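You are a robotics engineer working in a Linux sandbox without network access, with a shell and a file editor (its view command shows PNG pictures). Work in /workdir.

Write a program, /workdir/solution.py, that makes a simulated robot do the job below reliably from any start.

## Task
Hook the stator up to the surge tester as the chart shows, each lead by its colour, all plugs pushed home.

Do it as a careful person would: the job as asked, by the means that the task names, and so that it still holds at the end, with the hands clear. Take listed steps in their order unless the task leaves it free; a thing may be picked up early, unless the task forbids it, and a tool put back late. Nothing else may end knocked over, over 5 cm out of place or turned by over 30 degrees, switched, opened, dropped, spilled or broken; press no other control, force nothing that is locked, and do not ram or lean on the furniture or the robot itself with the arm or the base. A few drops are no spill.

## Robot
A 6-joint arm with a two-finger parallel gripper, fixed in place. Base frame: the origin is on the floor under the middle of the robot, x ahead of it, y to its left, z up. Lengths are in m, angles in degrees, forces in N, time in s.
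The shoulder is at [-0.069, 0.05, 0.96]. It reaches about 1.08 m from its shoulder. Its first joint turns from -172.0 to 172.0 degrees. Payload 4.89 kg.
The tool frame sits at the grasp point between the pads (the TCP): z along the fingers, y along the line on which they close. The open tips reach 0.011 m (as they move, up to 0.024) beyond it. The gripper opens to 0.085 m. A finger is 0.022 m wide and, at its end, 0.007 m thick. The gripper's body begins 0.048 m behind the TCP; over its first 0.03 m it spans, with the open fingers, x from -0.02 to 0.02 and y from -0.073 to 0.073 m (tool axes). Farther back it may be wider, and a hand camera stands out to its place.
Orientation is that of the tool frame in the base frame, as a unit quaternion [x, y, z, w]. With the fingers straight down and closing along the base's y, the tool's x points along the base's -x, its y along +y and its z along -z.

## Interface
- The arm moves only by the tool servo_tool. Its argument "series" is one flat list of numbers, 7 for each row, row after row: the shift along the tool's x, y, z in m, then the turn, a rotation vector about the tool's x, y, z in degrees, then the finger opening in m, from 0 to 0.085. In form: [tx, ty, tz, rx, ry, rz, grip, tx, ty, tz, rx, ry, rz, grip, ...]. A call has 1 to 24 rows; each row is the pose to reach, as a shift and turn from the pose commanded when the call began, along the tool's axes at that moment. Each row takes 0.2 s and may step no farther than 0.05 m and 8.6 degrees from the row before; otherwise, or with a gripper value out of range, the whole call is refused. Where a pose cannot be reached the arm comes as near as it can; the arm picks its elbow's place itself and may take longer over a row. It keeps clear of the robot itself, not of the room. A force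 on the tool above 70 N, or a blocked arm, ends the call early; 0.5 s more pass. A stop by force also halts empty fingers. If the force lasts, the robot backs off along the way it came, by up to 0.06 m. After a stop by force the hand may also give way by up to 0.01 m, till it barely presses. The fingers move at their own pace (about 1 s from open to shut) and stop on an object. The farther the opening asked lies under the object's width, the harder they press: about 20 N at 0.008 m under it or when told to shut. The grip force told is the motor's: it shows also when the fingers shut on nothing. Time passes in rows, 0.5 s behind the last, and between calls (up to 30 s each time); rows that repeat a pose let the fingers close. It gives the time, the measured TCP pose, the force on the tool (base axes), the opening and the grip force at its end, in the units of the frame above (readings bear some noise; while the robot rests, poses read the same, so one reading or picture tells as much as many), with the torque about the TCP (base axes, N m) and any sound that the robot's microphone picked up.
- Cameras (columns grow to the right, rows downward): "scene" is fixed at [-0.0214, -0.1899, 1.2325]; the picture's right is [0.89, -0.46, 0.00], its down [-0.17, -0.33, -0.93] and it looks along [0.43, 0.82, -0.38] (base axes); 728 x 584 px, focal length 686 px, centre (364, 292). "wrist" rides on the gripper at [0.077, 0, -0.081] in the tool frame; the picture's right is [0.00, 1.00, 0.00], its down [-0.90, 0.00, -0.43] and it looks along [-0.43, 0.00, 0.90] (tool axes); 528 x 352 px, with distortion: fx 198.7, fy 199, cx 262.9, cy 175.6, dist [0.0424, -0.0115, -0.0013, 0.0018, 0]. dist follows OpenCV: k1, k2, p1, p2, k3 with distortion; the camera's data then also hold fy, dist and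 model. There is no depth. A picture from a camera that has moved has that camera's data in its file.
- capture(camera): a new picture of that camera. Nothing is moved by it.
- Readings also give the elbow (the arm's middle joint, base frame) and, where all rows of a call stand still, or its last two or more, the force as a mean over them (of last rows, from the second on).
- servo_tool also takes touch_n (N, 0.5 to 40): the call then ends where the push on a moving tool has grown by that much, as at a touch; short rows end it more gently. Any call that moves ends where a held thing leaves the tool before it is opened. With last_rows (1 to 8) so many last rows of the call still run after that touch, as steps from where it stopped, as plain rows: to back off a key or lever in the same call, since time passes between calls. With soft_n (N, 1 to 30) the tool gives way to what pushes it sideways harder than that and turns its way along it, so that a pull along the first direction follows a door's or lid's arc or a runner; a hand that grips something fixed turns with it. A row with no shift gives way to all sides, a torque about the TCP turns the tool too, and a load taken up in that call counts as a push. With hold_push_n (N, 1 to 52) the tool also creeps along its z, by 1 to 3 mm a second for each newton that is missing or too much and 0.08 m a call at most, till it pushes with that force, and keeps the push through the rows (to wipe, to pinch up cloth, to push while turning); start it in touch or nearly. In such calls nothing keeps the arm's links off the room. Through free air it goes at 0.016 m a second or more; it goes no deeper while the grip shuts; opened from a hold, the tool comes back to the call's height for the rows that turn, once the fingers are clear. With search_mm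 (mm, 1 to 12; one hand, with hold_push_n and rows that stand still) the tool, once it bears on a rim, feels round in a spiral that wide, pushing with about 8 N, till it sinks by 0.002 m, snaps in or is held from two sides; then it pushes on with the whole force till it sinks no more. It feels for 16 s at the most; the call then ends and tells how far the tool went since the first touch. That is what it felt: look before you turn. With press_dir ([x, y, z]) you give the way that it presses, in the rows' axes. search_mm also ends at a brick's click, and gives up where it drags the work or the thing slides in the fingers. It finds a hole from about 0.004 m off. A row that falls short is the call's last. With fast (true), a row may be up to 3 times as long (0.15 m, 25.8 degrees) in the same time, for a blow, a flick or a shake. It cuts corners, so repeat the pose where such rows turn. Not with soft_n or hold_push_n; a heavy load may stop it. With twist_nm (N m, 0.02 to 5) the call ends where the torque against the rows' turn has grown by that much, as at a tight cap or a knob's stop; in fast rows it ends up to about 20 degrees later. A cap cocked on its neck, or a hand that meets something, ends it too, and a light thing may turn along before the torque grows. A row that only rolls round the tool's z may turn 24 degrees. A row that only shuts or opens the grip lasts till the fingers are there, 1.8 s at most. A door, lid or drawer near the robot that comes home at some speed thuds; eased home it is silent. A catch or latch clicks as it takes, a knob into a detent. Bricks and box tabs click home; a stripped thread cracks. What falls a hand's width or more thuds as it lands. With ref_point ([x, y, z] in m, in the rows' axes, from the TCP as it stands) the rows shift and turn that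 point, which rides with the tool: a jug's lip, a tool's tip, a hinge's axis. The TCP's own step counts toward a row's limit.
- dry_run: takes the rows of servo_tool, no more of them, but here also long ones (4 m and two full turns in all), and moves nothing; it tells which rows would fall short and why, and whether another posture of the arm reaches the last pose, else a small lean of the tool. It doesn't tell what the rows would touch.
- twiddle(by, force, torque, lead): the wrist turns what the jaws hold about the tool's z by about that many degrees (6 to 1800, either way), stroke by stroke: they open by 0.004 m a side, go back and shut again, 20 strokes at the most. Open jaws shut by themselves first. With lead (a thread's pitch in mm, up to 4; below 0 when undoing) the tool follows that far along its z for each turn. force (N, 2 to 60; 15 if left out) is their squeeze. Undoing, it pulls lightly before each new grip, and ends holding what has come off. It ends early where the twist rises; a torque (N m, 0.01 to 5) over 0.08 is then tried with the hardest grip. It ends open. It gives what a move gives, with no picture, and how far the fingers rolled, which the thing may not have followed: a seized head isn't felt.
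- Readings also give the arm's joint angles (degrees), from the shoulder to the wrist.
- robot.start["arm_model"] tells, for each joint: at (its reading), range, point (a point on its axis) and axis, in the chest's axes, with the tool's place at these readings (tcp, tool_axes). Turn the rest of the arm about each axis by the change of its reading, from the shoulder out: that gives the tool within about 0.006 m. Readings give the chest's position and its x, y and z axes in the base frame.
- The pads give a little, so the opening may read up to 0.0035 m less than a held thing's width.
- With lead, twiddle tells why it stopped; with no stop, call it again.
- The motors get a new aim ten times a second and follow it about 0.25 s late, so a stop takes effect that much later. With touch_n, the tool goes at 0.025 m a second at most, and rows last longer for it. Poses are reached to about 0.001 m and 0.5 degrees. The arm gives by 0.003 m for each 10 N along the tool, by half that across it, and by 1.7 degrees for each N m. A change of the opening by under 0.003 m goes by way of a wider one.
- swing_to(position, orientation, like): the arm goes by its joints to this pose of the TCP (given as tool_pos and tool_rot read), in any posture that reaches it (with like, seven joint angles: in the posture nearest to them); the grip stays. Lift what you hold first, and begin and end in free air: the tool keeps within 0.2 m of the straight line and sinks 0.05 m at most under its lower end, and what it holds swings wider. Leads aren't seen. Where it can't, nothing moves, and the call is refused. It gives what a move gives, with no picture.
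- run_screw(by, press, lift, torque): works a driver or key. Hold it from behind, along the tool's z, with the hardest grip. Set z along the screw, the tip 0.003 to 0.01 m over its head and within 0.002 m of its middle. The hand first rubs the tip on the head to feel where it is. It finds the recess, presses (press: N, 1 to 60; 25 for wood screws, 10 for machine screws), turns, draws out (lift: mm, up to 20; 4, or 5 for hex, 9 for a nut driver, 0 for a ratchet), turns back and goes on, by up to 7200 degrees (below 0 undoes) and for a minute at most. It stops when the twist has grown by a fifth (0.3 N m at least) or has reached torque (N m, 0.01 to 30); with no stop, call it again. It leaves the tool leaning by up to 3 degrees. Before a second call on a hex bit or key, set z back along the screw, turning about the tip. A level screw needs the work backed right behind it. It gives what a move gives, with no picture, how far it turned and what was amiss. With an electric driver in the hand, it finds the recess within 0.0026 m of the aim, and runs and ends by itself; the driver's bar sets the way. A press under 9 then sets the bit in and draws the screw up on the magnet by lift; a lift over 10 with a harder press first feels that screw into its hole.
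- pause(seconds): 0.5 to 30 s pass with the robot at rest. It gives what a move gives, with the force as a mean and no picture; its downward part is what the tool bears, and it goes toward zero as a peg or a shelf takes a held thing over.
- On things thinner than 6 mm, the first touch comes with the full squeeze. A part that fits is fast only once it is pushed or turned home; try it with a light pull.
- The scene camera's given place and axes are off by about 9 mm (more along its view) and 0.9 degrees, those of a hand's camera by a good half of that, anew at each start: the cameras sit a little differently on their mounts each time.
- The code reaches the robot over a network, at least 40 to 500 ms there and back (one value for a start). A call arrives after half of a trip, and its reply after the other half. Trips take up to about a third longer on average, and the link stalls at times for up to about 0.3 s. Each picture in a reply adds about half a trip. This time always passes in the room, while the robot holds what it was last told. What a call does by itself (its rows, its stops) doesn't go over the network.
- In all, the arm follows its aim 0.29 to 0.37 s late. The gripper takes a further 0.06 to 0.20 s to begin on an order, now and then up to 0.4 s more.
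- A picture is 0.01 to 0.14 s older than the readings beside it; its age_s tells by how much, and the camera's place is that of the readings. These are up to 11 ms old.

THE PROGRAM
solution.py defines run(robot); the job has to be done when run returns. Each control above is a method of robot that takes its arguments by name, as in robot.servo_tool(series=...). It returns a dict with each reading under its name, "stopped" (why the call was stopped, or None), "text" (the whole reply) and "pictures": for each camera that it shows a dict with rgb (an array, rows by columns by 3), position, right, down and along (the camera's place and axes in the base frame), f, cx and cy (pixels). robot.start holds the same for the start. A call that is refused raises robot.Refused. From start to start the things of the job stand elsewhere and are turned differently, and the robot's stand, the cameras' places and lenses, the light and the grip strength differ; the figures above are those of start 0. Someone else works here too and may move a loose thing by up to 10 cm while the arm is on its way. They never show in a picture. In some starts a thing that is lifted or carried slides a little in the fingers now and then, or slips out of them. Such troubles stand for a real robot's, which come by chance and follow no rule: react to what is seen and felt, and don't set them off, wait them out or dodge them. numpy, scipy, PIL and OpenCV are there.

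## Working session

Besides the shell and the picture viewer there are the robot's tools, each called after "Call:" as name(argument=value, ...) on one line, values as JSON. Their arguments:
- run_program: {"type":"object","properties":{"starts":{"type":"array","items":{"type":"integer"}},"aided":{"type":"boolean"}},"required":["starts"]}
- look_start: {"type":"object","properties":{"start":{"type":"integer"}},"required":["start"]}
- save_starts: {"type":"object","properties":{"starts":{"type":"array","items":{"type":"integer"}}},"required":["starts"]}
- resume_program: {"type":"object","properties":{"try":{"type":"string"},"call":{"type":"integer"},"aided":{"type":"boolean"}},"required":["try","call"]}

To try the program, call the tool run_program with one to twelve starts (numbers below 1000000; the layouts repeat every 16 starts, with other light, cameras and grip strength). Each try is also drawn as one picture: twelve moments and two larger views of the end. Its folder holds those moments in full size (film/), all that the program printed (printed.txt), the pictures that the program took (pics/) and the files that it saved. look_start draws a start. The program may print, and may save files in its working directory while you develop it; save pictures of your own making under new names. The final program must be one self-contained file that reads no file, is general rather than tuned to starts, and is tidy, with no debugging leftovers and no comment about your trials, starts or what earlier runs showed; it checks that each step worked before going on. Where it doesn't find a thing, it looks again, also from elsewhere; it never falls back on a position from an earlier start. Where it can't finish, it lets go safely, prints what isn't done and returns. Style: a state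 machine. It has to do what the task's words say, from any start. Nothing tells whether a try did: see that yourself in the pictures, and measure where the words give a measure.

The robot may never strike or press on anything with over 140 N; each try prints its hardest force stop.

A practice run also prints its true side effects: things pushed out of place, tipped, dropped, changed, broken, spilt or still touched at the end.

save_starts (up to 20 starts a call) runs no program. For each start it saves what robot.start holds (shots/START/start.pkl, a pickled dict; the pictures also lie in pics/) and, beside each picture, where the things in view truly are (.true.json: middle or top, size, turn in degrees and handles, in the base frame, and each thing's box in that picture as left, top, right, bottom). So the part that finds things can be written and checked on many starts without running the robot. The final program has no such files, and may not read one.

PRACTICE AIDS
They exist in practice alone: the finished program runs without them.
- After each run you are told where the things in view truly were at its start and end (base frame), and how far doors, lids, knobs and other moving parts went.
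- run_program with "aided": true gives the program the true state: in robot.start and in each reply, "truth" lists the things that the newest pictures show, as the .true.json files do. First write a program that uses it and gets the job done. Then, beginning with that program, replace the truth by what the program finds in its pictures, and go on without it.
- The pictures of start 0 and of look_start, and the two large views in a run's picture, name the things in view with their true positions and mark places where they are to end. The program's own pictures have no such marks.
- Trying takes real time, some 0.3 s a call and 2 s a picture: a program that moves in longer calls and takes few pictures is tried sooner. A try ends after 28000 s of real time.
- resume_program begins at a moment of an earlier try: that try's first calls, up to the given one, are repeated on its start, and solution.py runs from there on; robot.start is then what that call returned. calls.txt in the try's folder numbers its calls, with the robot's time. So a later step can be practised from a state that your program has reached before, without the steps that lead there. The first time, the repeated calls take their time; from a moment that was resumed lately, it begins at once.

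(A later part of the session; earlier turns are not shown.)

```bash
cd /workdir; sed -n 520,600p src/p6_job.py; cat src/p4_arm.py; cat src/p5_plan.py
```

```text
        arm.nudge((self.short_of_home() - 0.005) * ahead, 0.002, touch_n=3)
        if self.short_of_home() > PIN_LENGTH - 0.004:
            arm.nudge(np.zeros(3), rest=4, hold_push_n=9, search_mm=5, press_dir=(ahead @ arm.pose.axes).tolist())
        if not self.press():
            return self.back_off
        self.seated.append(self.socket)
        self.loose[self.plug.colour].remove(self.plug)
        return self.release

    def release(self):
        """Let go of a seated plug and leave it upward."""
        arm, ahead = self.arm, heading(self.socket.yaw)
        self.let_go()
        up = turn(ahead * self.roll) @ UP
        arm.follow([arm.pose.shifted(0.025 * up - 0.004 * ahead), arm.pose.shifted(0.06 * up - 0.03 * ahead)], 0.02)
        return self.choose

    # ------------------------------------------------------------ the end

    def check(self):
        """Look at every plug that was pushed home; start another round while anything is left to do."""
        self.rounds += 1
        self.put_off.clear()
        self.goes = Counter({what: count for what, count in self.goes.items() if not isinstance(what, tuple)})
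        for panel in self.panels:
            view = self.look_from(at_height(panel.pose[:3], BENCH_Z + 0.22) - 0.11 * heading(panel.yaw), panel.yaw, 0.0)
            seen = self.leads_in(view)
            for socket in [socket for socket in self.seated if socket.panel is panel]:
                gap, agreement = fit_seated_plug(seen, socket.plug())
        if len(self.seated) < len(self.sockets) and self.rounds < MOST_ROUNDS:
            return self.scan
        return self.finish

    def finish(self):
        """Lay down what the hand holds, draw it clear and tell what is not done."""
        if self.hold:
            self.lower_to(BENCH_Z + 0.03)
            self.let_go()
        self.arm.follow([self.arm.pose.raised_to(CLEAR_Z)])
        missing = [f"{socket.colour} plug in {socket.label}" for socket in self.sockets if socket not in self.seated]
        print("Not done: " + ", ".join(missing) if missing else "All ten plugs are home.")


def run(robot):
    Job(robot).run()


# ---------------------------------------------------------------- the arm

class Pose:
    """A place of the TCP and the hand's yaw, tilt and roll there (see hand_axes)."""

    def __init__(self, place, yaw, tilt=0.0, roll=0.0):
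        self.place, self.yaw, self.tilt, self.roll = np.array(place, float), yaw, tilt, roll
        self.axes = hand_axes(yaw, tilt, roll)

    @classmethod
    def from_axes(cls, place, axes):
        yaw, roll, pitch = Rotation.from_matrix(axes * (-1, 1, -1)).as_euler("ZXY")
        return cls(place, yaw, -pitch, roll)

    @classmethod
    def with_camera_at(cls, camera, yaw, tilt=0.0, roll=0.0):
        return cls(camera - hand_axes(yaw, tilt, roll) @ CAMERA_MOUNT, yaw, tilt, roll)

    def shifted(self, shift):
        return Pose(self.place + shift, self.yaw, self.tilt, self.roll)

    def raised_to(self, z):
        return self.shifted(max(z - self.place[2], 0.0) * UP)

    def carry(self, points):
        """Points of the tool frame in the base frame."""
        return points @ self.axes.T + self.place


class Arm:
    """Moves, readings and pictures. Places are counted as the hand camera's data count them."""

    def __init__(self, robot):
        self.robot, self.model = robot, robot.start["arm_model"]
        self.chest = np.array(robot.start["chest position"])
        self.mount, self.offset = np.zeros(6), np.zeros(3)
        self.sounds = []
        self._read(robot.start)
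        self.offset = robot.start["pictures"]["wrist"]["position"] - self.pose.carry(CAMERA_MOUNT)
        self._read(robot.start)
        self.grip = min(self.opening, 0.085)

    def _read(self, reply):
        self.pose = Pose.from_axes(reply["tool_pos"] + self.offset, Rotation.from_quat(reply["tool_rot"]).as_matrix())
        self.opening = reply["grip_width"]
        self.force = np.array(reply.get("mean force", reply["force"]))
        self.joints = rad(reply["joint angles"])
        if reply.get("heard"):
            self.sounds.append(str(reply["heard"]))

    def heard(self, sound):
        return any(sound in noise for noise in self.sounds)

    def _servo(self, rows, **options):
        """Run rows of (shift, turn) in the tool's axes; tells whether they all ran."""
        series = [float(value) for shift, rotvec in rows for value in (*shift, *np.degrees(rotvec), self.grip)]
        self.reply = self.robot.servo_tool(series=series, **options)
        self._read(self.reply)
        return not self.reply["stopped"]

    def follow(self, goals, stride=0.04, **options):
        """Go straight from goal to goal; tells whether the last one was reached."""
        steps = []
        for start, goal in zip([self.pose] + goals, goals):
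            steps += self.steps(start, goal, stride)
        base = self.pose
        for first in range(0, len(steps), 22):
            part = steps[first:first + 22]
            rows = [(base.axes.T @ (pose.place - base.place), turn_between(base.axes, pose.axes)) for pose in part]
            base = part[-1]
            if not self._servo(rows, **options) or np.linalg.norm(self.pose.place - base.place) > 0.012:
                return False
        return True

    def swing(self, goal):
        """Go to a pose in free air by the joints, where the straight way is barred."""
        joints = self.joints_at(goal)
        like = {} if joints is None else {"like": np.degrees(joints).tolist()}
        try:
            self.reply = self.robot.swing_to(position=(goal.place - self.offset).tolist(),
                                             orientation=Rotation.from_matrix(goal.axes).as_quat().tolist(), **like)
        except self.robot.Refused:
            return False
        self._read(self.reply)
        return not self.reply["stopped"]

    def settle(self, goal, **options):
        """Go to a goal and take out what the arm falls short by."""
        for _ in range(3):
            if not self.follow([goal], 0.02, **options):
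                return False
            if np.linalg.norm(self.pose.place - goal.place) < 0.0006:
                break
        return True

    def nudge(self, shift, stride=0.01, rest=0, **options):
        """Shift the commanded pose, whatever the tool bears on, then stand still for `rest` rows."""
        local = self.pose.axes.T @ shift
        count = min(int(np.linalg.norm(shift) / stride) + 1, 24 - rest)
        parts = list(np.arange(1, count + 1) / count) + [1.0] * rest
        return self._servo([(local * part, np.zeros(3)) for part in parts], **options)

        self.grip = opening
        self.nudge(np.zeros(3), rest=2)

    def look(self):
        picture = self.robot.capture(camera="wrist")["pictures"]["wrist"]
        view = View(picture, self.mount, opening=self.opening)
        view.tool = self.pose.axes, view.told_place - self.pose.axes @ CAMERA_MOUNT
        return view

    def _forward(self, joints):
        """The tool's axes and place at these joint angles, and how each joint moves it."""
        rotation, shift, lines = np.eye(3), self.chest.copy(), []
        for angle, point, axis in zip(joints - rad(self.model["at"]), self.model["point"], self.model["axis"]):
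            lines.append((rotation @ point + shift, rotation @ axis))
            step = turn(np.multiply(axis, angle))
            rotation, shift = rotation @ step, shift + rotation @ (point - step @ point)
        place = rotation @ self.model["tcp"] + shift
        points, axes = np.array(lines).transpose(1, 0, 2)
        jacobian = np.hstack([np.cross(axes, place - points), 0.3 * axes]).T
        return rotation @ np.array(self.model["tool_axes"]).T, place, jacobian

    def joints_at(self, pose):
        """The joint angles for a pose in the working posture, or None if it is out of reach or near a joint's end."""
        bearing = np.arctan2(pose.place[1], pose.place[0]) - 0.2
        joints = np.r_[bearing, rad([25, 0, 90, 115, 90]), bearing - pose.yaw]
        low, high = rad(self.model["range"]).T + rad([[4, 4, 0, 14, 4, 4, 4], [-4, -4, 0, -4, -4, -4, -4]])
        for _ in range(25):
            axes, place, jacobian = self._forward(joints)
            error = np.r_[pose.place - place, 0.3 * axes @ turn_between(axes, pose.axes)]
            if np.linalg.norm(error) < 0.0005:
                joints[6] = wrap(joints[6])
                return joints if low[6] <= joints[6] <= high[6] else None
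            change = jacobian.T @ np.linalg.solve(jacobian @ jacobian.T + 1e-4 * np.eye(6), error)
            joints += change * min(1, 0.5 / np.abs(change).max())
            joints[:6] = np.clip(joints[:6], low[:6], high[:6])
        return None

    def reaches(self, pose):
        return self.joints_at(pose) is not None

    def steps(self, start, goal, stride):
        """Poses on the straight way from start to goal, turning the way round that the last joint allows."""
        yaw_change = wrap(goal.yaw - start.yaw)
        if abs(yaw_change) > rad(8) or np.linalg.norm(goal.place - start.place) > 0.1:
            first = self.joints if start is self.pose else self.joints_at(start)
            last = self.joints_at(goal)
            if first is not None and last is not None:
                about = (last[0] - last[6]) - (first[0] - first[6])
                yaw_change = about + wrap(yaw_change - about)
        angles = np.array([yaw_change, goal.tilt - start.tilt, goal.roll - start.roll])
        shift = goal.place - start.place
        count = int(max(np.linalg.norm(shift) / stride, np.abs(angles).sum() / rad(8))) + 1
        return [Pose(start.place + shift * part, *((start.yaw, start.tilt, start.roll) + angles * part))
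                for part in np.arange(1, count + 1) / count]


# ---------------------------------------------------------------- where the hand may go

FINGER_HALF_WIDTH, FINGER_THICKNESS = 0.011, 0.008
STAND_OFF, RELEASE = 0.085, 0.022


def patch(alongs, asides):
    """A level grid of offsets, given in millimetres."""
    return np.array([(along, aside, 0.0) for along in alongs for aside in asides]) * 0.001


def laid(offsets, place, yaw):
    return offsets @ np.array([heading(yaw), left_of(yaw), UP]) + place


def tips_on_bench(place, yaw, tilt):
    """The pose that has the middle of the nearly shut finger tips over a place and their rear edge on the bench."""
    tip = tip_reach(2 * BODY_RADIUS)
    height = BENCH_Z + tip * np.cos(tilt) + FINGER_HALF_WIDTH * abs(np.sin(tilt))
    return Pose(at_height(place, height) - tip * np.sin(tilt) * heading(yaw), yaw, tilt)


class Pinch:
    """A pose with the finger tips on the bench, the opening to come down with, and what lies under the fingers."""

    def __init__(self, pose, opening, crowding):
        self.pose, self.opening, self.crowding = pose, opening, crowding
        self.stroke, self.way = 0.0, []


class Planner:
    """Knows the boxes and the seated plugs, and picks poses and ways that keep clear of them."""

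    def __init__(self, arm, panels, seated):
        self.arm, self.panels, self.seated = arm, panels, seated
        self.shapes = {}
        self.bench = None

    @property
    def front(self):
        """The point on the bench between the two faces."""
        return at_height(np.mean([panel.pose[:3] for panel in self.panels], 0), BENCH_Z)

    @property
    def yaw(self):
        """The yaw that faces both boxes."""
        across = self.panels[0].pose[:3] - self.panels[1].pose[:3]
        yaw = np.arctan2(-across[0], across[1])
        return yaw if np.cos(yaw - self.panels[0].yaw) > 0 else wrap(yaw + np.pi)

    def box_distance(self, points):
        return np.min([panel.distance(points) for panel in self.panels], 0)

    def distance(self, points):
        """How far points are from the boxes and the seated plugs."""
        distance = self.box_distance(points)
        for socket in self.seated:
            offsets, out = points - socket.place, -heading(socket.yaw)
            beside = offsets - np.clip(offsets @ out, 0, 0.042)[..., None] * out
            distance = np.minimum(distance, np.linalg.norm(beside, axis=-1) - BODY_RADIUS)
        return distance

    def hand(self, pose, opening):
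        key = round(max(opening, 0.0), 3)
        if key not in self.shapes:
            self.shapes[key] = hand_points(key)
        return pose.carry(self.shapes[key])

    def room(self, pose, opening, hold=None):
        """The least distance of the hand, and of a plug in it, from the boxes and the seated plugs."""
        points = self.hand(pose, opening)
        if hold:
            points = np.vstack([points, hold.plug(pose).carry(np.vstack([PLUG_BODY, PLUG_PIN]))])
        return self.distance(points).min()

    def room_above(self, pose, opening):
        """The room on the way down to a pose."""
        return min(self.room(pose.shifted(rise * UP), opening) for rise in (0.0, 0.012, 0.025, 0.05))

    def way_is_clear(self, poses, opening, margin, hold=None):
        """Whether straight moves through these poses keep the margin, or what the two ends leave of it."""
        margin = min(margin, *(self.room(pose, opening, hold) - 0.002 for pose in (poses[0], poses[-1])))
        return all(self.room(step, opening, hold) > margin
                   for start, goal in zip(poses, poses[1:]) for step in self.arm.steps(start, goal, 0.015))

    def way_over(self, start, goal, opening):
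        """Poses that take the empty hand up, across and down to a goal."""
        near = np.linalg.norm((goal.place - start.place)[:2]) < 0.06 and abs(wrap(goal.yaw - start.yaw)) < rad(30)
        for height in ([0.0] if near else []) + [0.16, 0.2, 0.25, 0.3]:
            way = [start.raised_to(BENCH_Z + height), goal.raised_to(BENCH_Z + height), goal]
            if self.way_is_clear([start] + way, opening, 0.02):
                break
        return way

    def way_round(self, start, goal, hold):
        """Poses that take a held plug to a goal at its height, round the boxes; None if there is no such way."""
        back = -heading(self.yaw)
        along = goal.place - start.place
        along -= (along @ back) * back
        detours = [[]] + [[Pose(start.place + out * back + share * along, start.yaw + turned * wrap(goal.yaw - start.yaw),
                                start.tilt)]
                          for out in (0.02, 0.04, 0.07, 0.1, 0.14, 0.18) for share in (0.4, 0.15, 0.0)
                          for turned in (0.5, 0.0)]
        for detour in detours:
            if self.way_is_clear([start] + detour + [goal], 2 * BODY_RADIUS, 0.012, hold) and all(
                    map(self.arm.reaches, detour)):
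                return detour + [goal]
        return None

    def roll_at(self, socket, hold):
        """The least roll of the hand about a held plug that leaves room to push it home and let go; None if none does."""
        options = []
        for roll in rad([0, 8, -8, 16, -16, 24, -24, 32, -32]):
            home = hold.pose_for(socket.plug().place, socket.yaw, roll)
            room = min(self.room(home, 2 * BODY_RADIUS), self.room(home, RELEASE))
            if room > 0.0012 and home.tilt < rad(38) and self.arm.reaches(home):
                others = min(panel.distance(self.hand(home, RELEASE)).min()
                             for panel in self.panels if panel is not socket.panel)
                options.append((abs(roll) - 40 * min(room, 0.003) - 40 * min(others, 0.008), roll))
        return min(options)[1] if options else None

    def _best(self, options, margin, suits=lambda pinch: True):
        """The cheapest of some (cost, pinch) that suits and that the arm can reach and come down to."""
        for _, pinch in sorted(options, key=lambda option: option[0]):
            if (self.room(pinch.pose, pinch.opening) > margin and self.room_above(pinch.pose, pinch.opening) > margin
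                    and self.arm.reaches(pinch.pose) and self.arm.reaches(pinch.pose.shifted(0.055 * UP))
                    and suits(pinch)):
                return pinch
        return None

    @staticmethod
    def _crowding(chart, layer, place, yaw, inner, opening):
        """How much of other leads lies where the fingers come down and shut."""
        asides = np.arange(inner * 1000, (opening / 2 + FINGER_THICKNESS) * 1000 + 1.1)
        sides = [chart.read(layer, laid(patch(range(-13, 10, 2), side * asides), place, yaw)) for side in (1, -1)]
        return float(np.sum(np.clip((np.array(sides) - 0.35) / 0.4, 0, 1))) / 20

    def grasp(self, plug, chart=None, margin=0.004):
        """How to take a plug by its body so that it can be pushed home; None if the hand has no room."""
        others = chart and chart.others(plug.colour)
        place, options = plug.along(-0.0015), []
        for skew in (0, -8, 8, -16, 16):
            yaw = plug.yaw + rad(skew)
            for play in (0.011, 0.007, 0.0045):
                opening = 2 * BODY_RADIUS + play + 0.02 * np.tan(rad(abs(skew)))
                crowding = self._crowding(chart, others, place, yaw, 0.0085, opening) if chart else 0.0
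                for tilt in (20, 25, 30):
                    cost = 3 * min(crowding, 1) + crowding + abs(skew) / 16 + (tilt - 20) / 12 + (0.011 - play) * 60
                    options.append((cost, Pinch(tips_on_bench(place, yaw, rad(tilt)), opening, crowding)))
        return self._best(options, margin)

    def cable_pinch(self, plug, chart, skip=()):
        """How to take a lead by its cable near the plug; None if no spot is free."""
        others, options = chart.others(plug.colour), []
        for index in range(3, min(len(plug.cable) - 2, 24)):
            place, along = plug.cable[index], plug.cable[index - 2] - plug.cable[index + 2]
            if chart.read(chart.cover[plug.colour], plug.cable[index - 2:index + 3]).min() < 0.3:
                continue
            repeats = sum(np.linalg.norm((place - tried)[:2]) < 0.012 for tried in skip)
            for skew in (0, -20, 20):
                yaw, opening = np.arctan2(along[1], along[0]) + rad(skew), 0.014 + 0.02 * np.tan(rad(abs(skew)))
                crowding = self._crowding(chart, others, place, yaw, 0.004, opening)
                for tilt in (10, 25):
                    cost = 3 * crowding + index / 12 + abs(skew) / 30 + tilt / 40 + 2 * repeats
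                    options.append((cost, Pinch(tips_on_bench(place, yaw, rad(tilt)), opening, crowding)))
        return self._best([option for option in options if option[1].crowding < 0.5], 0.005)

    def peel(self, plug, panel, chart, skip=()):
        """How to pinch a cable near where it runs under a box, and the way that peels it out from there."""
        others, options = chart.others(plug.colour), []
        inward = -np.sign(panel.local(plug.cable[-1])[1] + 0.5 * panel.local(plug.place)[1]) * left_of(panel.yaw)
        for index in range(max(len(plug.cable) - 22, 2), len(plug.cable) - 4):
            place, along = plug.cable[index], plug.cable[index - 2] - plug.cable[index + 2]
            repeats = sum(np.linalg.norm((place - tried)[:2]) < 0.012 for tried in skip)
            for skew, reverse in product((0, -25, 25, -50, 50), (0, np.pi)):
                yaw = np.arctan2(along[1], along[0]) + rad(skew) + reverse
                opening = 0.015 + 0.022 * np.tan(rad(abs(skew)))
                crowding = self._crowding(chart, others, place, yaw, 0.004, opening)
                for tilt in (0, 12, 24):
                    cost = (3 * crowding + min(index / 6, 1 + (len(plug.cable) - index) / 20) + abs(skew) / 50
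                            + tilt / 40 + 2 * repeats - np.cos(yaw - panel.yaw))
                    options.append((cost, Pinch(tips_on_bench(place, yaw, rad(tilt)), opening, crowding)))

        def has_way(pinch):
            start = pinch.pose.shifted(0.012 * UP)
            clear = start.shifted(-max(panel.local(start.place)[0] + 0.07, 0.0) * heading(panel.yaw))
            end = clear.shifted(-max(panel.local(clear.place)[0] + 0.15, 0.0) * heading(panel.yaw) + 0.17 * inward)
            pinch.way = [start, clear, end]
            return self.way_is_clear(pinch.way, 0.003, 0.008) and all(map(self.arm.reaches, pinch.way))

        return self._best(options, 0.005, has_way)

    def hook(self, plug, chart, skip=()):
        """Where shut fingers can get between a cable and the boxes, and how far to draw them back from there."""
        others, options = chart.others(plug.colour), []
        lacking = max(0.007 - self.room_above(tips_on_bench(plug.place, plug.yaw, rad(20)), 0.022), 0.008)
        for index in range(0, min(len(plug.cable) - 2, 44)):
            place, along = plug.cable[index], plug.cable[max(index - 2, 0)] - plug.cable[index + 2]
            across = np.arctan2(along[0], -along[1])
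            nearer = self.box_distance(place + 0.02 * np.array([heading(across), -heading(across)]))
            across += np.pi * np.argmin(nearer)
            repeats = sum(np.linalg.norm((place - tried)[:2]) < 0.02 for tried in skip)
            for skew in (0, -15, 15):
                for gap in (0.005, 0.003):
                    yaw = across + rad(skew)
                    middle = place + (CABLE_RADIUS + gap + 0.01) * heading(yaw)
                    under = chart.read(others, laid(patch(range(-12, 3, 2), range(-9, 10, 2)), middle, yaw))
                    crowding = float(np.sum(np.clip((under - 0.35) / 0.4, 0, 1))) / 10
                    pinch = Pinch(tips_on_bench(middle, yaw, rad(25)), 0.0, crowding)
                    pinch.stroke = gap + min(0.8 * lacking + 0.001 * index, 0.07)
                    options.append((3 * crowding + index / 8 + abs(skew) / 30 - 100 * gap + 2 * repeats, pinch))
        return self._best(options, 0.003)

    def free_spot(self, plug, chart, anchor=None):
        """A nearby place and yaw on the bench where a plug could be grasped with ease."""
        taken = np.maximum(chart.others(plug.colour), chart.unseen * 0.5)
        close, wide = patch(range(-24, 31, 3), range(-21, 22, 3)), patch(range(-36, 41, 4), range(-32, 33, 4))
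        options = []
        for shift in patch(range(-140, 41, 10), range(-160, 161, 10)):
            place = at_height(laid(shift, plug.place, plug.yaw), REST_Z)
            if cv2.pointPolygonTest(self.bench, tuple(place[:2] * 1000), True) < -5 or self.distance(place) < 0.06:
                continue
            if anchor is not None and np.linalg.norm(place - anchor) > max(np.linalg.norm(plug.place - anchor), 0.4):
                continue
            for swing in (0, -25, 25):
                yaw = plug.yaw + rad(swing)
                crowding = sum(weight * np.clip(chart.read(taken, laid(zone, place, yaw)) - 0.25, 0, 1).mean()
                               for weight, zone in ((60, close), (12, wide)))
                options.append((crowding + 8 * np.linalg.norm(shift) + abs(swing) / 100, Plug(plug.colour, place, yaw)))
        for _, spot in sorted(options, key=lambda option: option[0])[:150]:
            pose = tips_on_bench(spot.place, spot.yaw, rad(22))
            if self.room(pose, 0.024) > 0.018 and self.arm.reaches(pose):
                return spot
        return None
```

```bash
cd /workdir; cat src/p2_panel.py; cat dev/log.py dev/hooks.py dev/e6.py dev/tr.sh dev/peel.py dev/st.py
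```

```text
# ---------------------------------------------------------------- the two socket panels

PATCH_STEP = 0.0005
LABEL_RISE, LABEL_SIZE = 0.0205, (18, 39)


def ring_pattern(shades, step, blur):
    """A socket's look from the front; `shades` are those of the face, the ring and the hole."""
    fine = np.arange(-64, 65) * 0.00025
    radius = np.hypot(*np.meshgrid(fine, fine))
    pattern = np.select([radius < HOLE_RADIUS, radius < RING_RADIUS], shades[:0:-1], shades[0]).astype(np.float32)
    pattern = cv2.GaussianBlur(pattern, (0, 0), blur / 0.00025)
    half, stride = int(0.0112 / step), round(step / 0.00025)
    picks = 64 + stride * np.arange(-half, half + 1)
    return pattern[np.ix_(picks, picks)]


def peak_offset(before, at, after):
    return 0.5 * (before - after) / min(before - 2 * at + after, -1e-9)


class Panel:
    """The front of a box with a row of five sockets. `pose`: the middle socket, the yaw into it, the row's slope."""

    def __init__(self, name, shades, most_pull, depth, height, tower=None):
        self.name, self.shades, self.most_pull = name, shades, most_pull
        self.blocks = [(0.0, depth, PANEL_WIDTH / 2, height)] + ([tower] if tower else [])
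        self.pose, self.labels = None, None

    @property
    def yaw(self):
        return self.pose[3]

    def point(self, right, rise=0.0, pose=None):
        """Points on the face, to the right of the middle socket and above it."""
        pose = self.pose if pose is None else pose
        right, rise = np.asarray(right, float)[..., None], np.asarray(rise, float)[..., None]
        return pose[:3] - right * left_of(pose[3]) + (rise + right * pose[4]) * UP

    def socket(self, index):
        return self.point((index - 2) * SOCKET_PITCH)

    def local(self, points):
        """How far points lie behind the face and to the left of its middle."""
        return (points - self.pose[:3]) @ heading(self.yaw), (points - self.pose[:3]) @ left_of(self.yaw)

    def is_raised(self):
        """Whether the box stands on something."""
        return self.pose[2] > BENCH_Z + SOCKET_HEIGHT + 0.001

    def distance(self, points):
        """How far points are from the box and from what stands on it."""
        ahead, aside = self.local(points)
        height = points[..., 2] - self.pose[2] + SOCKET_HEIGHT
        distances = []
        for front, back, half_width, top in self.blocks:
            beyond = np.stack([np.maximum(front - ahead, ahead - back), np.abs(aside) - half_width, height - top])
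            distances.append(np.linalg.norm(np.maximum(beyond, 0), axis=0) + np.minimum(beyond.max(0), 0))
        return np.min(distances, 0)

    def outlines(self):
        """Points on the edges of the box and of what stands on it."""
        ahead = heading(self.yaw)
        return [np.array([self.point(right, height - SOCKET_HEIGHT) + depth * ahead
                          for right in np.linspace(-half_width, half_width, 5)
                          for depth in np.linspace(front, back, 5) for height in np.linspace(0, top, 3)])
                for front, back, half_width, top in self.blocks]

    def marks(self, step, blur):
        """What can be told apart on the face, as (right, rise, pattern): the rings and, once seen, the labels."""
        rights = (np.arange(5) - 2) * SOCKET_PITCH
        ring = ring_pattern(self.shades, step, blur)
        marks = [(right, 0.0, ring) for right in rights]
        stride = round(step / PATCH_STEP)
        for right, label in zip(rights, self.labels or ()):
            smooth = cv2.GaussianBlur(label, (0, 0), max(0.5 * stride, 0.7 * blur / PATCH_STEP))
            rows, columns = (size // 2 % stride for size in label.shape)
            marks.append((right, LABEL_RISE, smooth[rows::stride, columns::stride]))
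        return marks

    def patch(self, view, image, right, rise, half_size, outside=0.0):
        """A piece of the face as seen from the front, row 0 at the top."""
        rows, columns = np.mgrid[-half_size[0]:half_size[0] + 1, -half_size[1]:half_size[1] + 1] * PATCH_STEP
        return view.sample(image, self.point(right + columns, rise - rows), outside)

    def sight(self, view, window):
        """The marks that show in this view within `window` of their places, as (view, right, rise, pixel)."""
        to_face = self.pose[:3] - view.place
        if to_face @ heading(self.yaw) < 0.35 * np.linalg.norm(to_face):
            return []
        grey = view.rgb.mean(2)
        hidden = view.hand_mask(2).astype(np.float32)
        margin, sightings = int(window / PATCH_STEP), []
        for right, rise, pattern in self.marks(PATCH_STEP, 0.75 * np.linalg.norm(to_face) / view.focal[0]):
            half_size = np.array(pattern.shape) // 2 + margin
            scores = cv2.matchTemplate(self.patch(view, grey, right, rise, half_size), pattern, cv2.TM_CCOEFF_NORMED)
            _, best, _, (column, row) = cv2.minMaxLoc(scores)
            if best < 0.84 or min(row, column) == 0 or max(row, column) == 2 * margin:
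                continue
            seen_right = right + (column - margin + peak_offset(*scores[row, column - 1:column + 2])) * PATCH_STEP
            seen_rise = rise - (row - margin + peak_offset(*scores[row - 1:row + 2, column])) * PATCH_STEP
            if self.patch(view, hidden, seen_right, seen_rise, np.array(pattern.shape) // 2 - 4, 1.0).mean() < 0.02:
                sightings.append((view, right, rise, view.project(self.point(seen_right, seen_rise))))
        return sightings

    def misses(self, sightings, pose):
        """Pixels between where the marks were seen and where this pose puts them."""
        return np.array([view.project(self.point(right, rise, pose)) - pixel
                         for view, right, rise, pixel in sightings]).ravel()

    def search(self, view, around, yaw):
        """Look for the panel all over the bench near `around`; sets the pose and tells whether it was found."""
        step = 0.0015
        ahead, right = np.meshgrid(np.arange(-0.2, 0.25, step), np.arange(-0.5, 0.5, step), indexing="ij")
        level = at_height(around, BENCH_Z + SOCKET_HEIGHT)
        grid = level + ahead[..., None] * heading(yaw) - right[..., None] * left_of(yaw)
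        grey = view.rgb.mean(2)
        marks = self.marks(step, 0.0013)
        maps = {}
        for _, rise, pattern in marks:
            if id(pattern) not in maps:
                maps[id(pattern)] = ndimage.maximum_filter(match_upright(view, grey, grid, rise, pattern, step), 3)
        turns = rad(np.arange(-50, 50.1, 1.0))[:, None]
        best = (0.0, None)
        for anchor, _, pattern in marks:
            rows, columns = strongest_peaks(maps[id(pattern)], 30)
            score = 0.0
            for offset, _, other in marks:
                places = np.broadcast_arrays(rows + (offset - anchor) * np.sin(turns) / step,
                                             columns + (offset - anchor) * np.cos(turns) / step)
                score = score + np.maximum(ndimage.map_coordinates(maps[id(other)], places, order=1) - 0.45, 0)
            which, peak = np.unravel_index(np.argmax(score), score.shape)
            if score[which, peak] > best[0]:
                facing = yaw + turns[which, 0]
                middle = grid[rows[peak], columns[peak]] + anchor * left_of(facing)
                best = (score[which, peak], np.r_[middle, facing, 0.0])
        if best[0] < 1.0:
            return False
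        before, self.pose = self.pose, best[1]
        sightings = self.sight(view, 0.008)
        if len(sightings) < 5 or not self.fit(sightings, (0.02, 0.02, 0.002, 0.2, 0.005)):
            self.pose = before
            return False
        return True

    def fit(self, sightings, spread):
        """Move the pose, by about `spread` at most, to agree with the sightings; tells whether they then do."""
        result = least_squares(lambda change: np.r_[self.misses(sightings, self.pose + change * spread) / 0.25, change],
                               np.zeros(5), loss="soft_l1")
        pose = self.pose + result.x * spread
        if np.median(np.abs(self.misses(sightings, pose))) > 0.5:
            return False
        self.pose = pose
        return True

    def is_in_place(self, view):
        """Whether the view shows the panel where it was, or so near that the pose could be put right."""
        sightings = self.sight(view, 0.009)
        if not any(rise for _, _, rise, _ in sightings):
            return False
        if np.median(np.linalg.norm(self.misses(sightings, self.pose).reshape(-1, 2), axis=1)) < 0.8:
            return True
        return len(sightings) >= 3 and self.fit(sightings, (0.003, 0.003, 0.002, 0.02, 0.005))

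    def learn_labels(self, sightings):
        """Keep each label's look, from the view that shows it largest."""
        def size(view, right):
            to_label = self.point(right, LABEL_RISE) - view.place
            hidden = self.patch(view, view.hand_mask().astype(np.float32), right, LABEL_RISE, LABEL_SIZE, 1.0).max()
            return (1.01 - hidden) * (to_label @ heading(self.yaw)) / np.linalg.norm(to_label) ** 3

        self.labels = []
        for right in (np.arange(5) - 2) * SOCKET_PITCH:
            view = max({seen[0] for seen in sightings if seen[1] == right}, key=lambda view: size(view, right))
            self.labels.append(self.patch(view, view.rgb.mean(2), right, LABEL_RISE, LABEL_SIZE))


def match_upright(view, grey, grid, rise, pattern, step):
    """Correlation of the picture with a pattern that stands upright `rise` above each point of a level grid."""
    centred = (pattern - pattern.mean()).astype(np.float32)
    flat = np.ones((1, pattern.shape[1]), np.float32)
    total = squares = product = 0.0
    for row, weights in enumerate(centred):
        layer = view.sample(grey, grid + (rise + (len(pattern) // 2 - row) * step) * UP)
        total = total + cv2.filter2D(layer, -1, flat)
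        squares = squares + cv2.filter2D(layer * layer, -1, flat)
        product = product + cv2.filter2D(layer, -1, weights[None])
    variation = np.maximum(squares - total ** 2 / pattern.size, 0) + 9.0 * pattern.size
    return product / np.sqrt(variation * np.sum(centred ** 2))


def strongest_peaks(scores, count):
    labels, found = ndimage.label(scores == ndimage.maximum_filter(scores, 9))
    rows, columns = np.round(ndimage.center_of_mass(labels > 0, labels, range(1, found + 1))).astype(int).T
    order = np.argsort(-scores[rows, columns])[:count]
    return rows[order], columns[order]


def calibrate(panels, sightings, mount):
    """Fit the hand camera's mount and the panels' poses to all sightings; returns the mount and the typical miss."""
    views = {sighting[0] for seen in sightings for sighting in seen}
    mount_spread = np.repeat([0.005, 0.01], 3)

    def misses(values):
        for view in views:
            view.set_mount(values[:6])
        return np.concatenate([panel.misses(seen, pose)
                               for panel, seen, pose in zip(panels, sightings, values[6:].reshape(-1, 5))])

    def residuals(values):
        poses = values[6:].reshape(-1, 5)
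        return np.r_[misses(values) / 0.25, values[:6] / mount_spread,
                     (poses[:, 2] - BENCH_Z - SOCKET_HEIGHT) / 0.001, poses[:, 4] / 0.005]

    start = np.concatenate([mount] + [panel.pose for panel in panels])
    values = least_squares(residuals, start, x_scale=0.001, loss="soft_l1").x
    for panel, pose in zip(panels, values[6:].reshape(-1, 5)):
        panel.pose = pose
    return values[:6], np.median(np.abs(misses(values)))


# ======== development logging
def _fmt(x):
    if isinstance(x, Plug): return f'{x.colour}@{np.round(x.place,4).tolist()} y{np.degrees(x.yaw):.1f} p{np.degrees(x.pitch):.1f}' + (f' c{len(x.cable)}' if x.cable is not None else '')
    if isinstance(x, Hold): return f'hold{np.round(x.place*1000,1).tolist()} y{np.degrees(np.arcsin(x.axis[1])):.1f} t{np.degrees(np.arctan2(x.axis[2],-x.axis[0])):.1f}'
    if isinstance(x, Pose): return f'P{np.round(x.place,4).tolist()} y{np.degrees(x.yaw):.0f} t{np.degrees(x.tilt):.0f}'
    if isinstance(x, Pinch): return f'pinch {_fmt(x.pose)} w{x.opening*1000:.0f} cr{x.crowding:.2f}'
    if isinstance(x, (list, tuple)): return '[' + ', '.join(map(_fmt, x)) + ']'
    if isinstance(x, (np.ndarray, float)): return str(np.round(x, 4).tolist())
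    return getattr(x, '__name__', None) or str(x)
_R = [None]; _STATES = []
def _wrap(owner, name, after=None):
    f = owner[name] if isinstance(owner, dict) else getattr(owner, name, None)
    if f is None: return
    def g(*a, **k):
        r = f(*a, **k)
        if _R[0]: _R[0].note(name, '->', _fmt(after(a, r) if after else r))
        return r
    g.__name__ = name
    owner.__setitem__(name, g) if isinstance(owner, dict) else setattr(owner, name, g)
for _n in ('touch_down', 'loose_plugs', 'haul'): _wrap(Job, _n)
_wrap(Job, 'replace_plug', lambda a, r: a[1])
for _n in ('grasp', 'hook', 'cable_pinch', 'free_spot', 'way_round', 'roll_at', 'peel'): _wrap(Planner, _n)
_wrap(globals(), 'fit_seated_plug', lambda a, r: (a[1].colour,) + r)
_wrap(Job, 'press', lambda a, r: (r, a[0].hold, Hold(a[0].socket.plug(), a[0].arm.pose)))
_wrap(Hold, 'refit', lambda a, r: (a[0],) + r)
_wrap(Panel, 'is_in_place')
_wrap(globals(), 'fit_lying_plug', None) if 0 else 0
_wrap(Panel, 'fit', lambda a, r: (a[0].name, len(a[1]), r, a[0].pose))
def _state(name):
    f = getattr(Job, name)
    def g(self):
        _R[0].keep('job', dict(plug=self.plug and (self.plug.colour, self.plug.place, self.plug.yaw), socket=self.socket and self.socket.label, hold=self.hold and (self.hold.place.copy(), self.hold.axis.copy()), state=name, mount=self.arm.mount, offset=self.arm.offset, poses=[p.pose for p in self.panels], seated=[s.label for s in self.seated]))
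        _R[0].note('=====', name, self.socket.label if self.socket else '', self.socket.colour if self.socket else '', f'cpu{_tm.process_time():.0f}')
        _STATES.append(name + (':' + self.socket.label if name in ('push_home',) else ''))
        return f(self)
    g.__name__ = name
    setattr(Job, name, g)
import inspect as _ins, re as _re
for _n in 'find_bench look_around find_panels measure_panels read_chart scan choose inspect draw_out grasp tow free_lead carry sight_socket postpone release aim push_home put_down lost give_back back_off reseat check finish'.split():
    if hasattr(Job, _n): _state(_n)
def run(robot):
    _R[0] = _Rec(robot); job = _JOB(_R[0])
    try: job.run()
    finally:
        usual = 'find_bench find_panels measure_panels read_chart choose grasp carry aim finish push_home sight_socket release'.split()
        from collections import Counter
        print(len(job.seated), 'seated;', dict(Counter(s for s in _STATES if s.split(':')[0] not in usual)), 'pushes', sum(s.startswith('push') for s in _STATES), 'last', _STATES[-1])
_JOB = Job


# ======== development hooks
import pickle as _pk, time as _tm
class _Rec:
    def __init__(s, robot):
        s._r = robot; s.start = robot.start; s.Refused = robot.Refused; s.n = 0
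        s.f = open('trace.txt', 'w'); s.p = open('calls.pkl', 'wb')
        _pk.dump((0, 'start', {}, {k: v for k, v in robot.start.items() if k != 'pictures'}), s.p)
    def note(s, *a):
        s.f.write('# ' + ' '.join(str(np.round(x, 4).tolist()) if isinstance(x, (np.ndarray, float)) else str(x) for x in a) + '\n'); s.f.flush()
    def keep(s, name, obj):
        _pk.dump((s.n, 'keep', name, obj), s.p); s.p.flush()
    def __getattr__(s, name):
        def call(**kw):
            d = getattr(s._r, name)(**kw); s.n += 1
            _pk.dump((s.n, name, kw, {k: v for k, v in d.items() if k != 'pictures'}), s.p); s.p.flush()
            if 'tool_pos' in d:
                o = {k: (np.round(v, 2).tolist() if k == 'press_dir' else v) for k, v in kw.items() if k != 'series'}
                known = ('text','truth','pictures','tool_pos','tool_rot','elbow','chest position','chest axes','time_s','joint angles','stops so far',"joints allow a turn about the tool's z of",'force','mean force','wrist_torque','grip_width','grip_force')
                e = {k: str(v)[:(60 if k == 'stopped' else 200)] for k, v in d.items() if k not in known and v is not None and not k.startswith('stopped in')}
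                s.f.write(f"{s.n} t{d['time_s']} r{len(kw.get('series', []))//7} {o or ''} p{d['tool_pos']} F{np.round(d.get('mean force', d['force']),1).tolist()} w{d['grip_width']} g{d['grip_force']} {e or ''}\n")
            else: s.f.write(f"{s.n} {name} {kw.get('camera','')}\n")
            s.f.flush()
            return d
        return call
class Exp(Job):
    def choose(self): return self.finish
_JOB = Exp
#!/bin/bash
# tr.sh run first_call last_call
awk -v a=${2:-0} -v b=${3:-9999} '/^[0-9]/{n=$1} n>=a && n<=b' runs/$1/trace.txt | grep -v "capture" | sed "s/'//g; s/, /,/g" | cut -c1-${4:-210}
import sys,re,numpy as np
for run in sys.argv[1:]:
    on=False; out=[]
    for l in open(f'/workdir/runs/{run}/trace.txt'):
        if l.startswith('# ====='):
            on='free_lead' in l
            if on: out.append('\n  ')
        elif 'fit ->' in l: out.append('%s z%.1f'%(l.split('[')[1][:3],float(l.split(',')[5])*1000-780))
        elif on and l.startswith('#'): out.append(l[2:].strip().replace(' -> ',':').replace(', ',','))
        elif on and 'touch_n' in l and ' g0.' not in l:
            F=eval(re.search(r'F(\[.*?\])',l).group(1)); out.append('%.0f/%.0f'%(np.linalg.norm(F),float(re.search(r' w([\d.-]+)',l).group(1))*1000))
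    print(run,' '.join(out)[:1500])
import sys,re
S=dict(inspect='i',grasp='g',carry='c',sight_socket='s',aim='a',push_home='p',release='r',choose='',scan='SCAN',give_back='GB',put_down='PD',find_panels='FP',measure_panels='MP',find_bench='FB',back_off='BO',draw_out='DRAW',postpone='POST')
for run in sys.argv[1:]:
    out=[];n=0;last=None
    for l in open(f'/workdir/runs/{run}/trace.txt'):
        if l[0].isdigit(): n=int(l.split()[0])
        elif l.startswith('# ====='):
            w=l.split(); st=w[2]; lab=w[3] if len(w)>4 else ''
            if st=='choose': last=None; continue
            if last is None and st=='inspect': out.append(f'| {lab}@{n}'); last=lab
            s=S.get(st,st.upper()); out.append(s+(f'@{n}' if s not in 'i g c s a p r PD'.split() else ''))
    out=out[:400]
    print(run,(' '.join(out).replace('i g c s a p r','ok').replace('i g c s a','igcsa').replace('i g c s','igcs').replace('i g c','igc'))[:900])
```

```bash
cd /workdir; cat src/p3_leads.py; ls runs | tail -30
```

```text
# ---------------------------------------------------------------- leads and plugs in pictures

FULL_TINT = {"red": 0.4, "yellow": 0.28, "green": 0.16, "blue": 0.2}
REST_Z = BENCH_Z + BODY_RADIUS
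MAP_STEP = 0.001


def cylinder_points(back, front, back_radius, front_radius):
    """The two rims of a piece of a plug whose axis is x."""
    around = np.linspace(0, 2 * np.pi, 16, endpoint=False)
    return np.vstack([np.column_stack([np.full(16, x), radius * np.cos(around), radius * np.sin(around)])
                      for x, radius in ((back, back_radius), (front, front_radius))])


PLUG_BODY = cylinder_points(-BODY_HALF, BODY_HALF, 0.0062, 0.0062)
PLUG_BOOT = cylinder_points(-BODY_HALF - BOOT_LENGTH, -BODY_HALF, 0.003, 0.0043)
PLUG_PIN = cylinder_points(BODY_HALF, BODY_HALF + PIN_LENGTH, 0.0022, 0.0022)
PLUG_TAIL = cylinder_points(-0.04, -BODY_HALF - BOOT_LENGTH, 0.004, 0.003)


class Plug:
    """The middle of a plug's body, and the yaw and the upward pitch of its pin."""

    def __init__(self, colour, place, yaw, pitch=0.0):
        self.colour, self.place, self.yaw, self.pitch = colour, np.array(place, float), yaw, pitch
        self.axis = np.cos(pitch) * heading(yaw) + np.sin(pitch) * UP
        self.cable = None

    def carry(self, points):
        side = left_of(self.yaw)
        return points @ np.array([self.axis, side, np.cross(self.axis, side)]) + self.place

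    def along(self, distance):
        return self.place + distance * self.axis


def inside_outline(pixels, corners):
    """How many pixels deep each pixel lies in the convex hull of some corners."""
    hull = corners[cv2.convexHull(corners.astype(np.float32), returnPoints=False)[:, 0]]
    edges = np.roll(hull, -1, 0) - hull
    normals = np.column_stack([-edges[:, 1], edges[:, 0]]) / np.maximum(np.hypot(*edges.T), 1e-9)[:, None]
    return (pixels @ normals.T - np.sum(hull * normals, 1)).min(1)


class LeadView:
    """A view with, for each colour, the share of each pixel that a lead of that colour covers."""

    def __init__(self, view, panels, hand_margin=2):
        self.view = view
        self.boxes = np.zeros(view.rgb.shape[:2], np.uint8)
        for panel in panels:
            for corners in panel.outlines():
                pixels = view.project(corners[(corners - view.place) @ view.axes[:, 2] > 0.01])
                if len(pixels):
                    cv2.fillConvexPoly(self.boxes, cv2.convexHull(np.round(pixels).astype(np.int32)), 1)
        self.boxes = cv2.dilate(self.boxes, disc(1)) > 0
        self.hand = view.hand_mask(hand_margin)
        self.open = ~(self.boxes | self.hand)
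        rgb = cv2.GaussianBlur(view.rgb, (0, 0), 0.6)
        ground = self._bench_colour(rgb)
        hue, strength = tint(rgb, ground)
        bright_enough = np.clip((rgb.max(2) - 12) / 12, 0, 1)
        self.cover = {}
        for colour, (middle, spread) in HUES.items():
            off = np.abs((hue - middle + 180) % 360 - 180)
            share = np.clip((strength - 0.02) / (FULL_TINT[colour] - 0.02), 0, 1)
            self.cover[colour] = (share * np.clip((spread + 5 - off) / 10, 0, 1) * bright_enough).astype(np.float32)
        coloured = cv2.dilate((np.max(list(self.cover.values()), 0) > 0.45).astype(np.uint8), disc(1)) > 0
        blue = rgb[..., 2]
        undecided = np.indices(blue.shape).sum(0) % 2 * 255
        reach = int(0.026 * view.focal[0] / max(view.place[2] - BENCH_Z, 0.1))
        local = cv2.medianBlur(np.where(self.open & ~coloured, blue, undecided).astype(np.uint8), 2 * reach + 1)
        warmth = np.clip(strength * np.cos(rad(hue - 15)), -0.1, 0.06)
        darkness = 1 - blue / np.maximum(local, 1) + 3 * warmth
        self.cover["black"] = (np.clip((darkness - 0.1) / 0.5, 0, 1) * ~coloured).astype(np.float32)

    def _bench_colour(self, rgb):
        """The commonest colour among the open pixels that look steeply down."""
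        rows, columns = np.nonzero(self.open[::4, ::4])
        rays = self.view.rays(np.column_stack([columns, rows]) * 4)
        steep = np.argsort(rays[:, 2] / np.linalg.norm(rays, axis=1))[:len(rays) * 2 // 3]
        colours = rgb[rows[steep] * 4, columns[steep] * 4]
        bluish = colours[:, 2] > 0.93 * colours[:, 1]
        strength = tint(colours, np.median(colours[bluish] if bluish.any() else colours, 0))[1]
        return np.median(colours[strength <= np.median(strength)], 0)

    def others(self, colour):
        return np.max([cover for name, cover in self.cover.items() if name != colour], 0)


class BenchMap:
    """The leads on the bench around a place, seen from above; each spot from the view that sees it most steeply."""

    def __init__(self, lead_views, middle, half_size):
        count = int(half_size / MAP_STEP)
        self.views = lead_views
        self.corner = at_height(middle, BENCH_Z + 0.005) - (count * MAP_STEP, count * MAP_STEP, 0)
        cells = np.indices((2 * count + 1,) * 2).transpose(1, 2, 0) * MAP_STEP
        grid = self.corner + np.dstack([cells, np.zeros(cells.shape[:2])])
        steepest = np.full(grid.shape[:2], 0.45)
        self.cover = {colour: np.zeros(grid.shape[:2], np.float32) for colour in COLOURS}
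        for seen in lead_views:
            pixels = seen.view.project(grid).astype(np.float32)
            to_camera = seen.view.place - grid
            steepness = to_camera[..., 2] / np.linalg.norm(to_camera, axis=2)
            better = (cv2.remap(seen.open.astype(np.float32), pixels, None, cv2.INTER_LINEAR) > 0.99) & (
                steepness > steepest)
            steepest[better] = steepness[better]
            for colour in COLOURS:
                self.cover[colour][better] = cv2.remap(seen.cover[colour], pixels, None, cv2.INTER_LINEAR)[better]
        self.unseen = (steepest == 0.45).astype(np.float32)

    def read(self, layer, points):
        cells = np.moveaxis((points[..., :2] - self.corner[:2]) / MAP_STEP, -1, 0)
        return ndimage.map_coordinates(layer, cells.reshape(2, -1), order=1).reshape(cells.shape[1:])

    def others(self, colour):
        return np.max([cover for name, cover in self.cover.items() if name != colour], 0)

    def plugs(self, colour):
        """The plugs of this colour that lie in view, each with its cable, the most convincing first."""
        plugs = []
        for score, guess in self._candidates(colour)[:8]:
            if len(self.cable(guess, 0.06)) < 8:
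                continue
            for seen in sorted(self.views, key=lambda seen: np.linalg.norm(seen.view.place - guess.place))[:2]:
                plug, agreement = fit_lying_plug([seen], guess)
                if score + agreement > 1.8 and np.linalg.norm(plug.place - guess.place) < 0.012:
                    plug.cable = self.cable(plug, LEAD_LENGTH - 0.02)
                    plugs.append((score + agreement + 0.002 * len(plug.cable), plug))
                    break
        return [plug for _, plug in sorted(plugs, key=lambda entry: -entry[0])]

    def _candidates(self, colour):
        """Where a body-sized patch of this colour ends a thin line, as (score, plug), the best first."""
        cover = self.cover[colour]
        filled = np.maximum(cover, 0.6 * self.others(colour))
        thick = cv2.filter2D(cover, -1, disc(5) / disc(5).sum())
        peaks = np.argwhere((thick == cv2.dilate(thick, disc(9))) & (thick > 0.55))
        peaks = peaks[np.argsort(-thick[tuple(peaks.T)])[:60]]
        yaws = rad(np.arange(0, 360, 7.5))
        axes = np.array([[heading(yaw), left_of(yaw)] for yaw in yaws])
        shifts = np.array([(along, aside) for along in np.arange(-12, 13, 2) for aside in (-2, 0, 2)]) * 0.001
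        zones = [(filled, 1.0, range(-12, 13, 3), (-4, 0, 4)), (cover, -1.0, range(-14, 15, 4), (-12, 12)),
                 (cover, -0.5, (20, 24, 30, 36), (-5, 0, 5)), (filled, 0.5, (-18, -22, -26, -30, -34), (0,)),
                 (cover, -0.3, (-22, -26), (-7, 7))]
        found = []
        for peak in peaks:
            places = self.corner + np.r_[peak * MAP_STEP, 0] + shifts @ axes
            score = 0.0
            for layer, weight, alongs, asides in zones:
                zone = np.array([(along, aside) for along in alongs for aside in asides]) * 0.001 @ axes
                score = score + weight * self.read(layer, places[:, :, None] + zone[:, None]).mean(2)
            turned, shifted = np.unravel_index(np.argmax(score), score.shape)
            found.append((score[turned, shifted], Plug(colour, at_height(places[turned, shifted], REST_Z), yaws[turned])))
        plugs = []
        for score, plug in sorted(found, key=lambda entry: -entry[0]):
            if score > 0.8 and all(np.linalg.norm(plug.place - other.place) > 0.02 for _, other in plugs):
                plugs.append((score, plug))
        return plugs

    def cable(self, plug, length):
        """Points 5 mm apart along a plug's cable, from its boot on, as far as it can be followed."""
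        cover = self.cover[plug.colour]
        worth = np.maximum(cover, 0.3 * self.others(plug.colour)) - 0.3
        bends = rad(np.array([0, -6, 6, -14, 14, -24, 24]))
        paths = plug.along(-BODY_HALF - BOOT_LENGTH)[None, None]
        yaws, scores = np.array([plug.yaw + np.pi]), np.zeros(1)
        best, best_score = paths[0], 0.0
        for _ in range(int(length / 0.005)):
            yaws = (yaws[:, None] + bends).ravel()
            parents = np.repeat(np.arange(len(paths)), len(bends))
            ends = paths[parents, -1] + 0.005 * np.column_stack([np.cos(yaws), np.sin(yaws), 0 * yaws])
            scores = scores[parents] + self.read(worth, ends) - 0.8 * np.tile(bends, len(paths)) ** 2
            keep = np.argsort(-scores)[:40]
            paths = np.concatenate([paths[parents[keep]], ends[keep, None]], 1)
            yaws, scores = yaws[keep], scores[keep]
            if scores[0] > best_score:
                best, best_score = paths[0], scores[0]
            elif scores[0] < best_score - 1.5:
                break
        return best


class Outline:
    """The edge of a plug as one view shows it."""

    def __init__(self, seen, plug):
        self.seen, self.view = seen, seen.view
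        if plug.colour == "black":
            grey = cv2.GaussianBlur(self.view.rgb.mean(2), (0, 0), 0.6)
            column, row = np.clip(self.view.project(plug.place), 0, self.view.size - 1).astype(int)
            self.image = -grey / (0.6 * np.percentile(grey[max(row - 30, 0):row + 30, max(column - 20, 0):column + 20], 85))
        else:
            self.image = seen.cover[plug.colour]

    def _read(self, image, pixels, outside=0.0):
        return ndimage.map_coordinates(image, np.moveaxis(pixels, -1, 0)[::-1], float, 1, cval=outside)

    def rim(self, plug):
        """Points of the plug, in its own frame, that make its outline here, and the outward direction at each."""
        pieces = (PLUG_BODY, PLUG_BOOT, PLUG_PIN, PLUG_TAIL)
        corners = [self.view.project(plug.carry(piece)) for piece in pieces]
        points, normals = [], []
        for index in (0, 1):
            order = cv2.convexHull(corners[index].astype(np.float32), returnPoints=False)[:, 0]
            for start, end in zip(order, np.roll(order, -1)):
                edge = corners[index][end] - corners[index][start]
                count = int(np.hypot(*edge) / 1.5) + 1
                shares = (np.arange(count)[:, None] + 0.5) / count
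                points.append(pieces[index][start] * (1 - shares) + pieces[index][end] * shares)
                normals.append(np.tile((edge[1], -edge[0], index), (count, 1)))
        points, normals = np.vstack(points), np.vstack(normals)
        owners, normals = normals[:, 2], normals[:, :2] / np.maximum(np.hypot(*normals.T[:2]), 1e-9)[:, None]
        pixels = self.view.project(plug.carry(points))
        shown = self._read(self.seen.hand, pixels + 1.5 * normals, 1.0) < 0.3
        for index, hull in enumerate(corners):
            shown &= (owners == index) | (inside_outline(pixels, hull) < (-0.5 if index < 2 else 0.3))
        return points[shown], normals[shown]

    def slopes(self, plug, points, normals, offsets):
        """How steeply the plug's colour falls off outward, at some offsets from each outline point."""
        pixels = self.view.project(plug.carry(points))[:, None] + normals[:, None] * offsets[:, None]
        step = 0.75 * normals[:, None]
        return self._read(self.image, pixels - step) - self._read(self.image, pixels + step)

    def edges(self, plug, reach):
        """The outline points whose edge is found within `reach` pixels: points, normals, edge pixels and weights."""
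        points, normals = self.rim(plug)
        offsets = np.arange(-reach, reach + 0.01, 0.25)
        slopes = self.slopes(plug, points, normals, offsets)
        best = np.argmax(slopes * (1 - 0.4 * (offsets / reach) ** 2), 1)[:, None]
        peak = np.take_along_axis(slopes, best, 1)
        near = np.maximum(slopes - 0.6 * peak, 0) * (np.abs(offsets - offsets[best]) <= 1.5) + 1e-9
        pixels = self.view.project(plug.carry(points)) + normals * (near @ offsets / near.sum(1))[:, None]
        return points, normals, pixels, np.clip((peak[:, 0] - 0.04) / 0.12, 0, 1)

    def agreement(self, plug):
        """The share of the outline that has an edge on it."""
        points, normals = self.rim(plug)
        if len(points) < 8:
            return 0.0
        slopes = self.slopes(plug, points, normals, np.arange(-3.5, 3.6, 0.5))
        on_it = slopes[:, 5:10].max(1)
        return float(np.mean((on_it > 0.07) & (on_it > 0.75 * slopes.max(1))))


def fit_plug(lead_views, make, spread, starts=()):
    """Fit a plug's outline. `make` builds the plug from some changes, which may be about as large as `spread`.

    Returns the plug and its agreement with the worst view. `starts` are other changes worth beginning with.
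    """
    outlines = [Outline(seen, make(0 * spread)) for seen in lead_views]
    rims = [outline.rim(make(0 * spread)) for outline in outlines]

    def promise(change):
        slopes = [outline.slopes(make(change), *rim, np.array([-0.5, 0.5])) for outline, rim in zip(outlines, rims)]
        return np.sum(np.clip(np.vstack(slopes), 0, 0.25)) * (1 - 0.01 * np.linalg.norm(change / spread))

    change = max([0 * spread, *starts], key=promise) / spread
    for reach in (3.5, 2.5, 2.0):
        found = [outline.edges(make(change * spread), reach) for outline in outlines]

        def residuals(values):
            plug = make(values * spread)
            misses = [weights * np.sum((outline.view.project(plug.carry(points)) - pixels) * normals, 1) / 0.7
                      for outline, (points, normals, pixels, weights) in zip(outlines, found)]
            return np.concatenate(misses + [values])

        change = least_squares(residuals, change, loss="soft_l1", max_nfev=12).x
    plug = make(change * spread)
    return plug, min(outline.agreement(plug) for outline in outlines)


def fit_lying_plug(lead_views, guess):
    """The pose of a plug on the bench, and how well it agrees with the views. One view cannot tell its height."""
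    def make(change):
        place = at_height(guess.carry(change[:3]), REST_Z + change[2])
        return Plug(guess.colour, place, guess.yaw + change[3], change[4])

    spread = np.array([0.01, 0.01, 0.001, 0.3, 0.03] if len(lead_views) > 1 else [0.01, 0.01, 1e-5, 0.3, 1e-4])
    return fit_plug(lead_views, make, spread, [np.array([along, 0, 0, 0, 0]) for along in np.arange(-4, 5) * 0.0015])


def fit_seated_plug(seen, home):
    """How far a plug stands out from its home, and how well that agrees with the view."""
    def make(change):
        return Plug(home.colour, home.carry(change), home.yaw)

    starts = [np.array([-out, 0, 0]) for out in np.arange(0, PIN_LENGTH, 0.001)]
    plug, agreement = fit_plug([seen], make, np.array([0.01, 0.001, 1e-5]), starts)
    return (home.place - plug.place) @ home.axis, agreement


class Hold:
    """Where a held plug sits in the hand."""

    def __init__(self, plug, pose):
        self.colour, self.place, self.axis = plug.colour, (plug.place - pose.place) @ pose.axes, plug.axis @ pose.axes

    def plug(self, pose):
        axis = pose.axes @ self.axis
        return Plug(self.colour, pose.carry(self.place), np.arctan2(axis[1], axis[0]), np.arcsin(axis[2]))

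    def pose_for(self, place, yaw, roll=0.0, tilt=None):
        """The hand's pose that has the plug at this place and yaw: level, unless the hand's tilt is given."""
        tilt = np.arctan2(self.axis[2], -self.axis[0]) if tilt is None else tilt
        pose = Pose(place, yaw - np.arcsin(self.axis[1]), tilt, roll)
        return pose.shifted(-pose.axes @ self.place)

    def refit(self, seen):
        """The hold as this view shows it, and how well it agrees."""
        pose = Pose.from_axes(seen.view.tool[1], seen.view.tool[0])
        old = self.plug(pose)

        def make(change):
            return Plug(self.colour, old.carry(change[:3]), old.yaw + change[3], old.pitch + change[4])

        starts = [np.array([0, 0, rise, 0, pitch]) for rise in np.arange(-9, 6) * 0.001 for pitch in rad(np.arange(-24, 25, 3))]
        plug, agreement = fit_plug([seen], make, np.array([0.0015, 0.001, 0.0015, 0.02, 0.1]), starts)
        return Hold(plug, pose), agreement
011_start35
011_start37
011_start38
011_start39
011_start41
011_start42
011_start43
011_start44
011_start45
011_start46
012_start35
012_start41
013_start35
013_start41
014_start17
014_start35
014_start36
014_start41
015_start17
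015_start35
015_start36
015_start41
016_start17
016_start33
017_start17
017_start33
018_start17
018_start34
018_start42
018_start43
```

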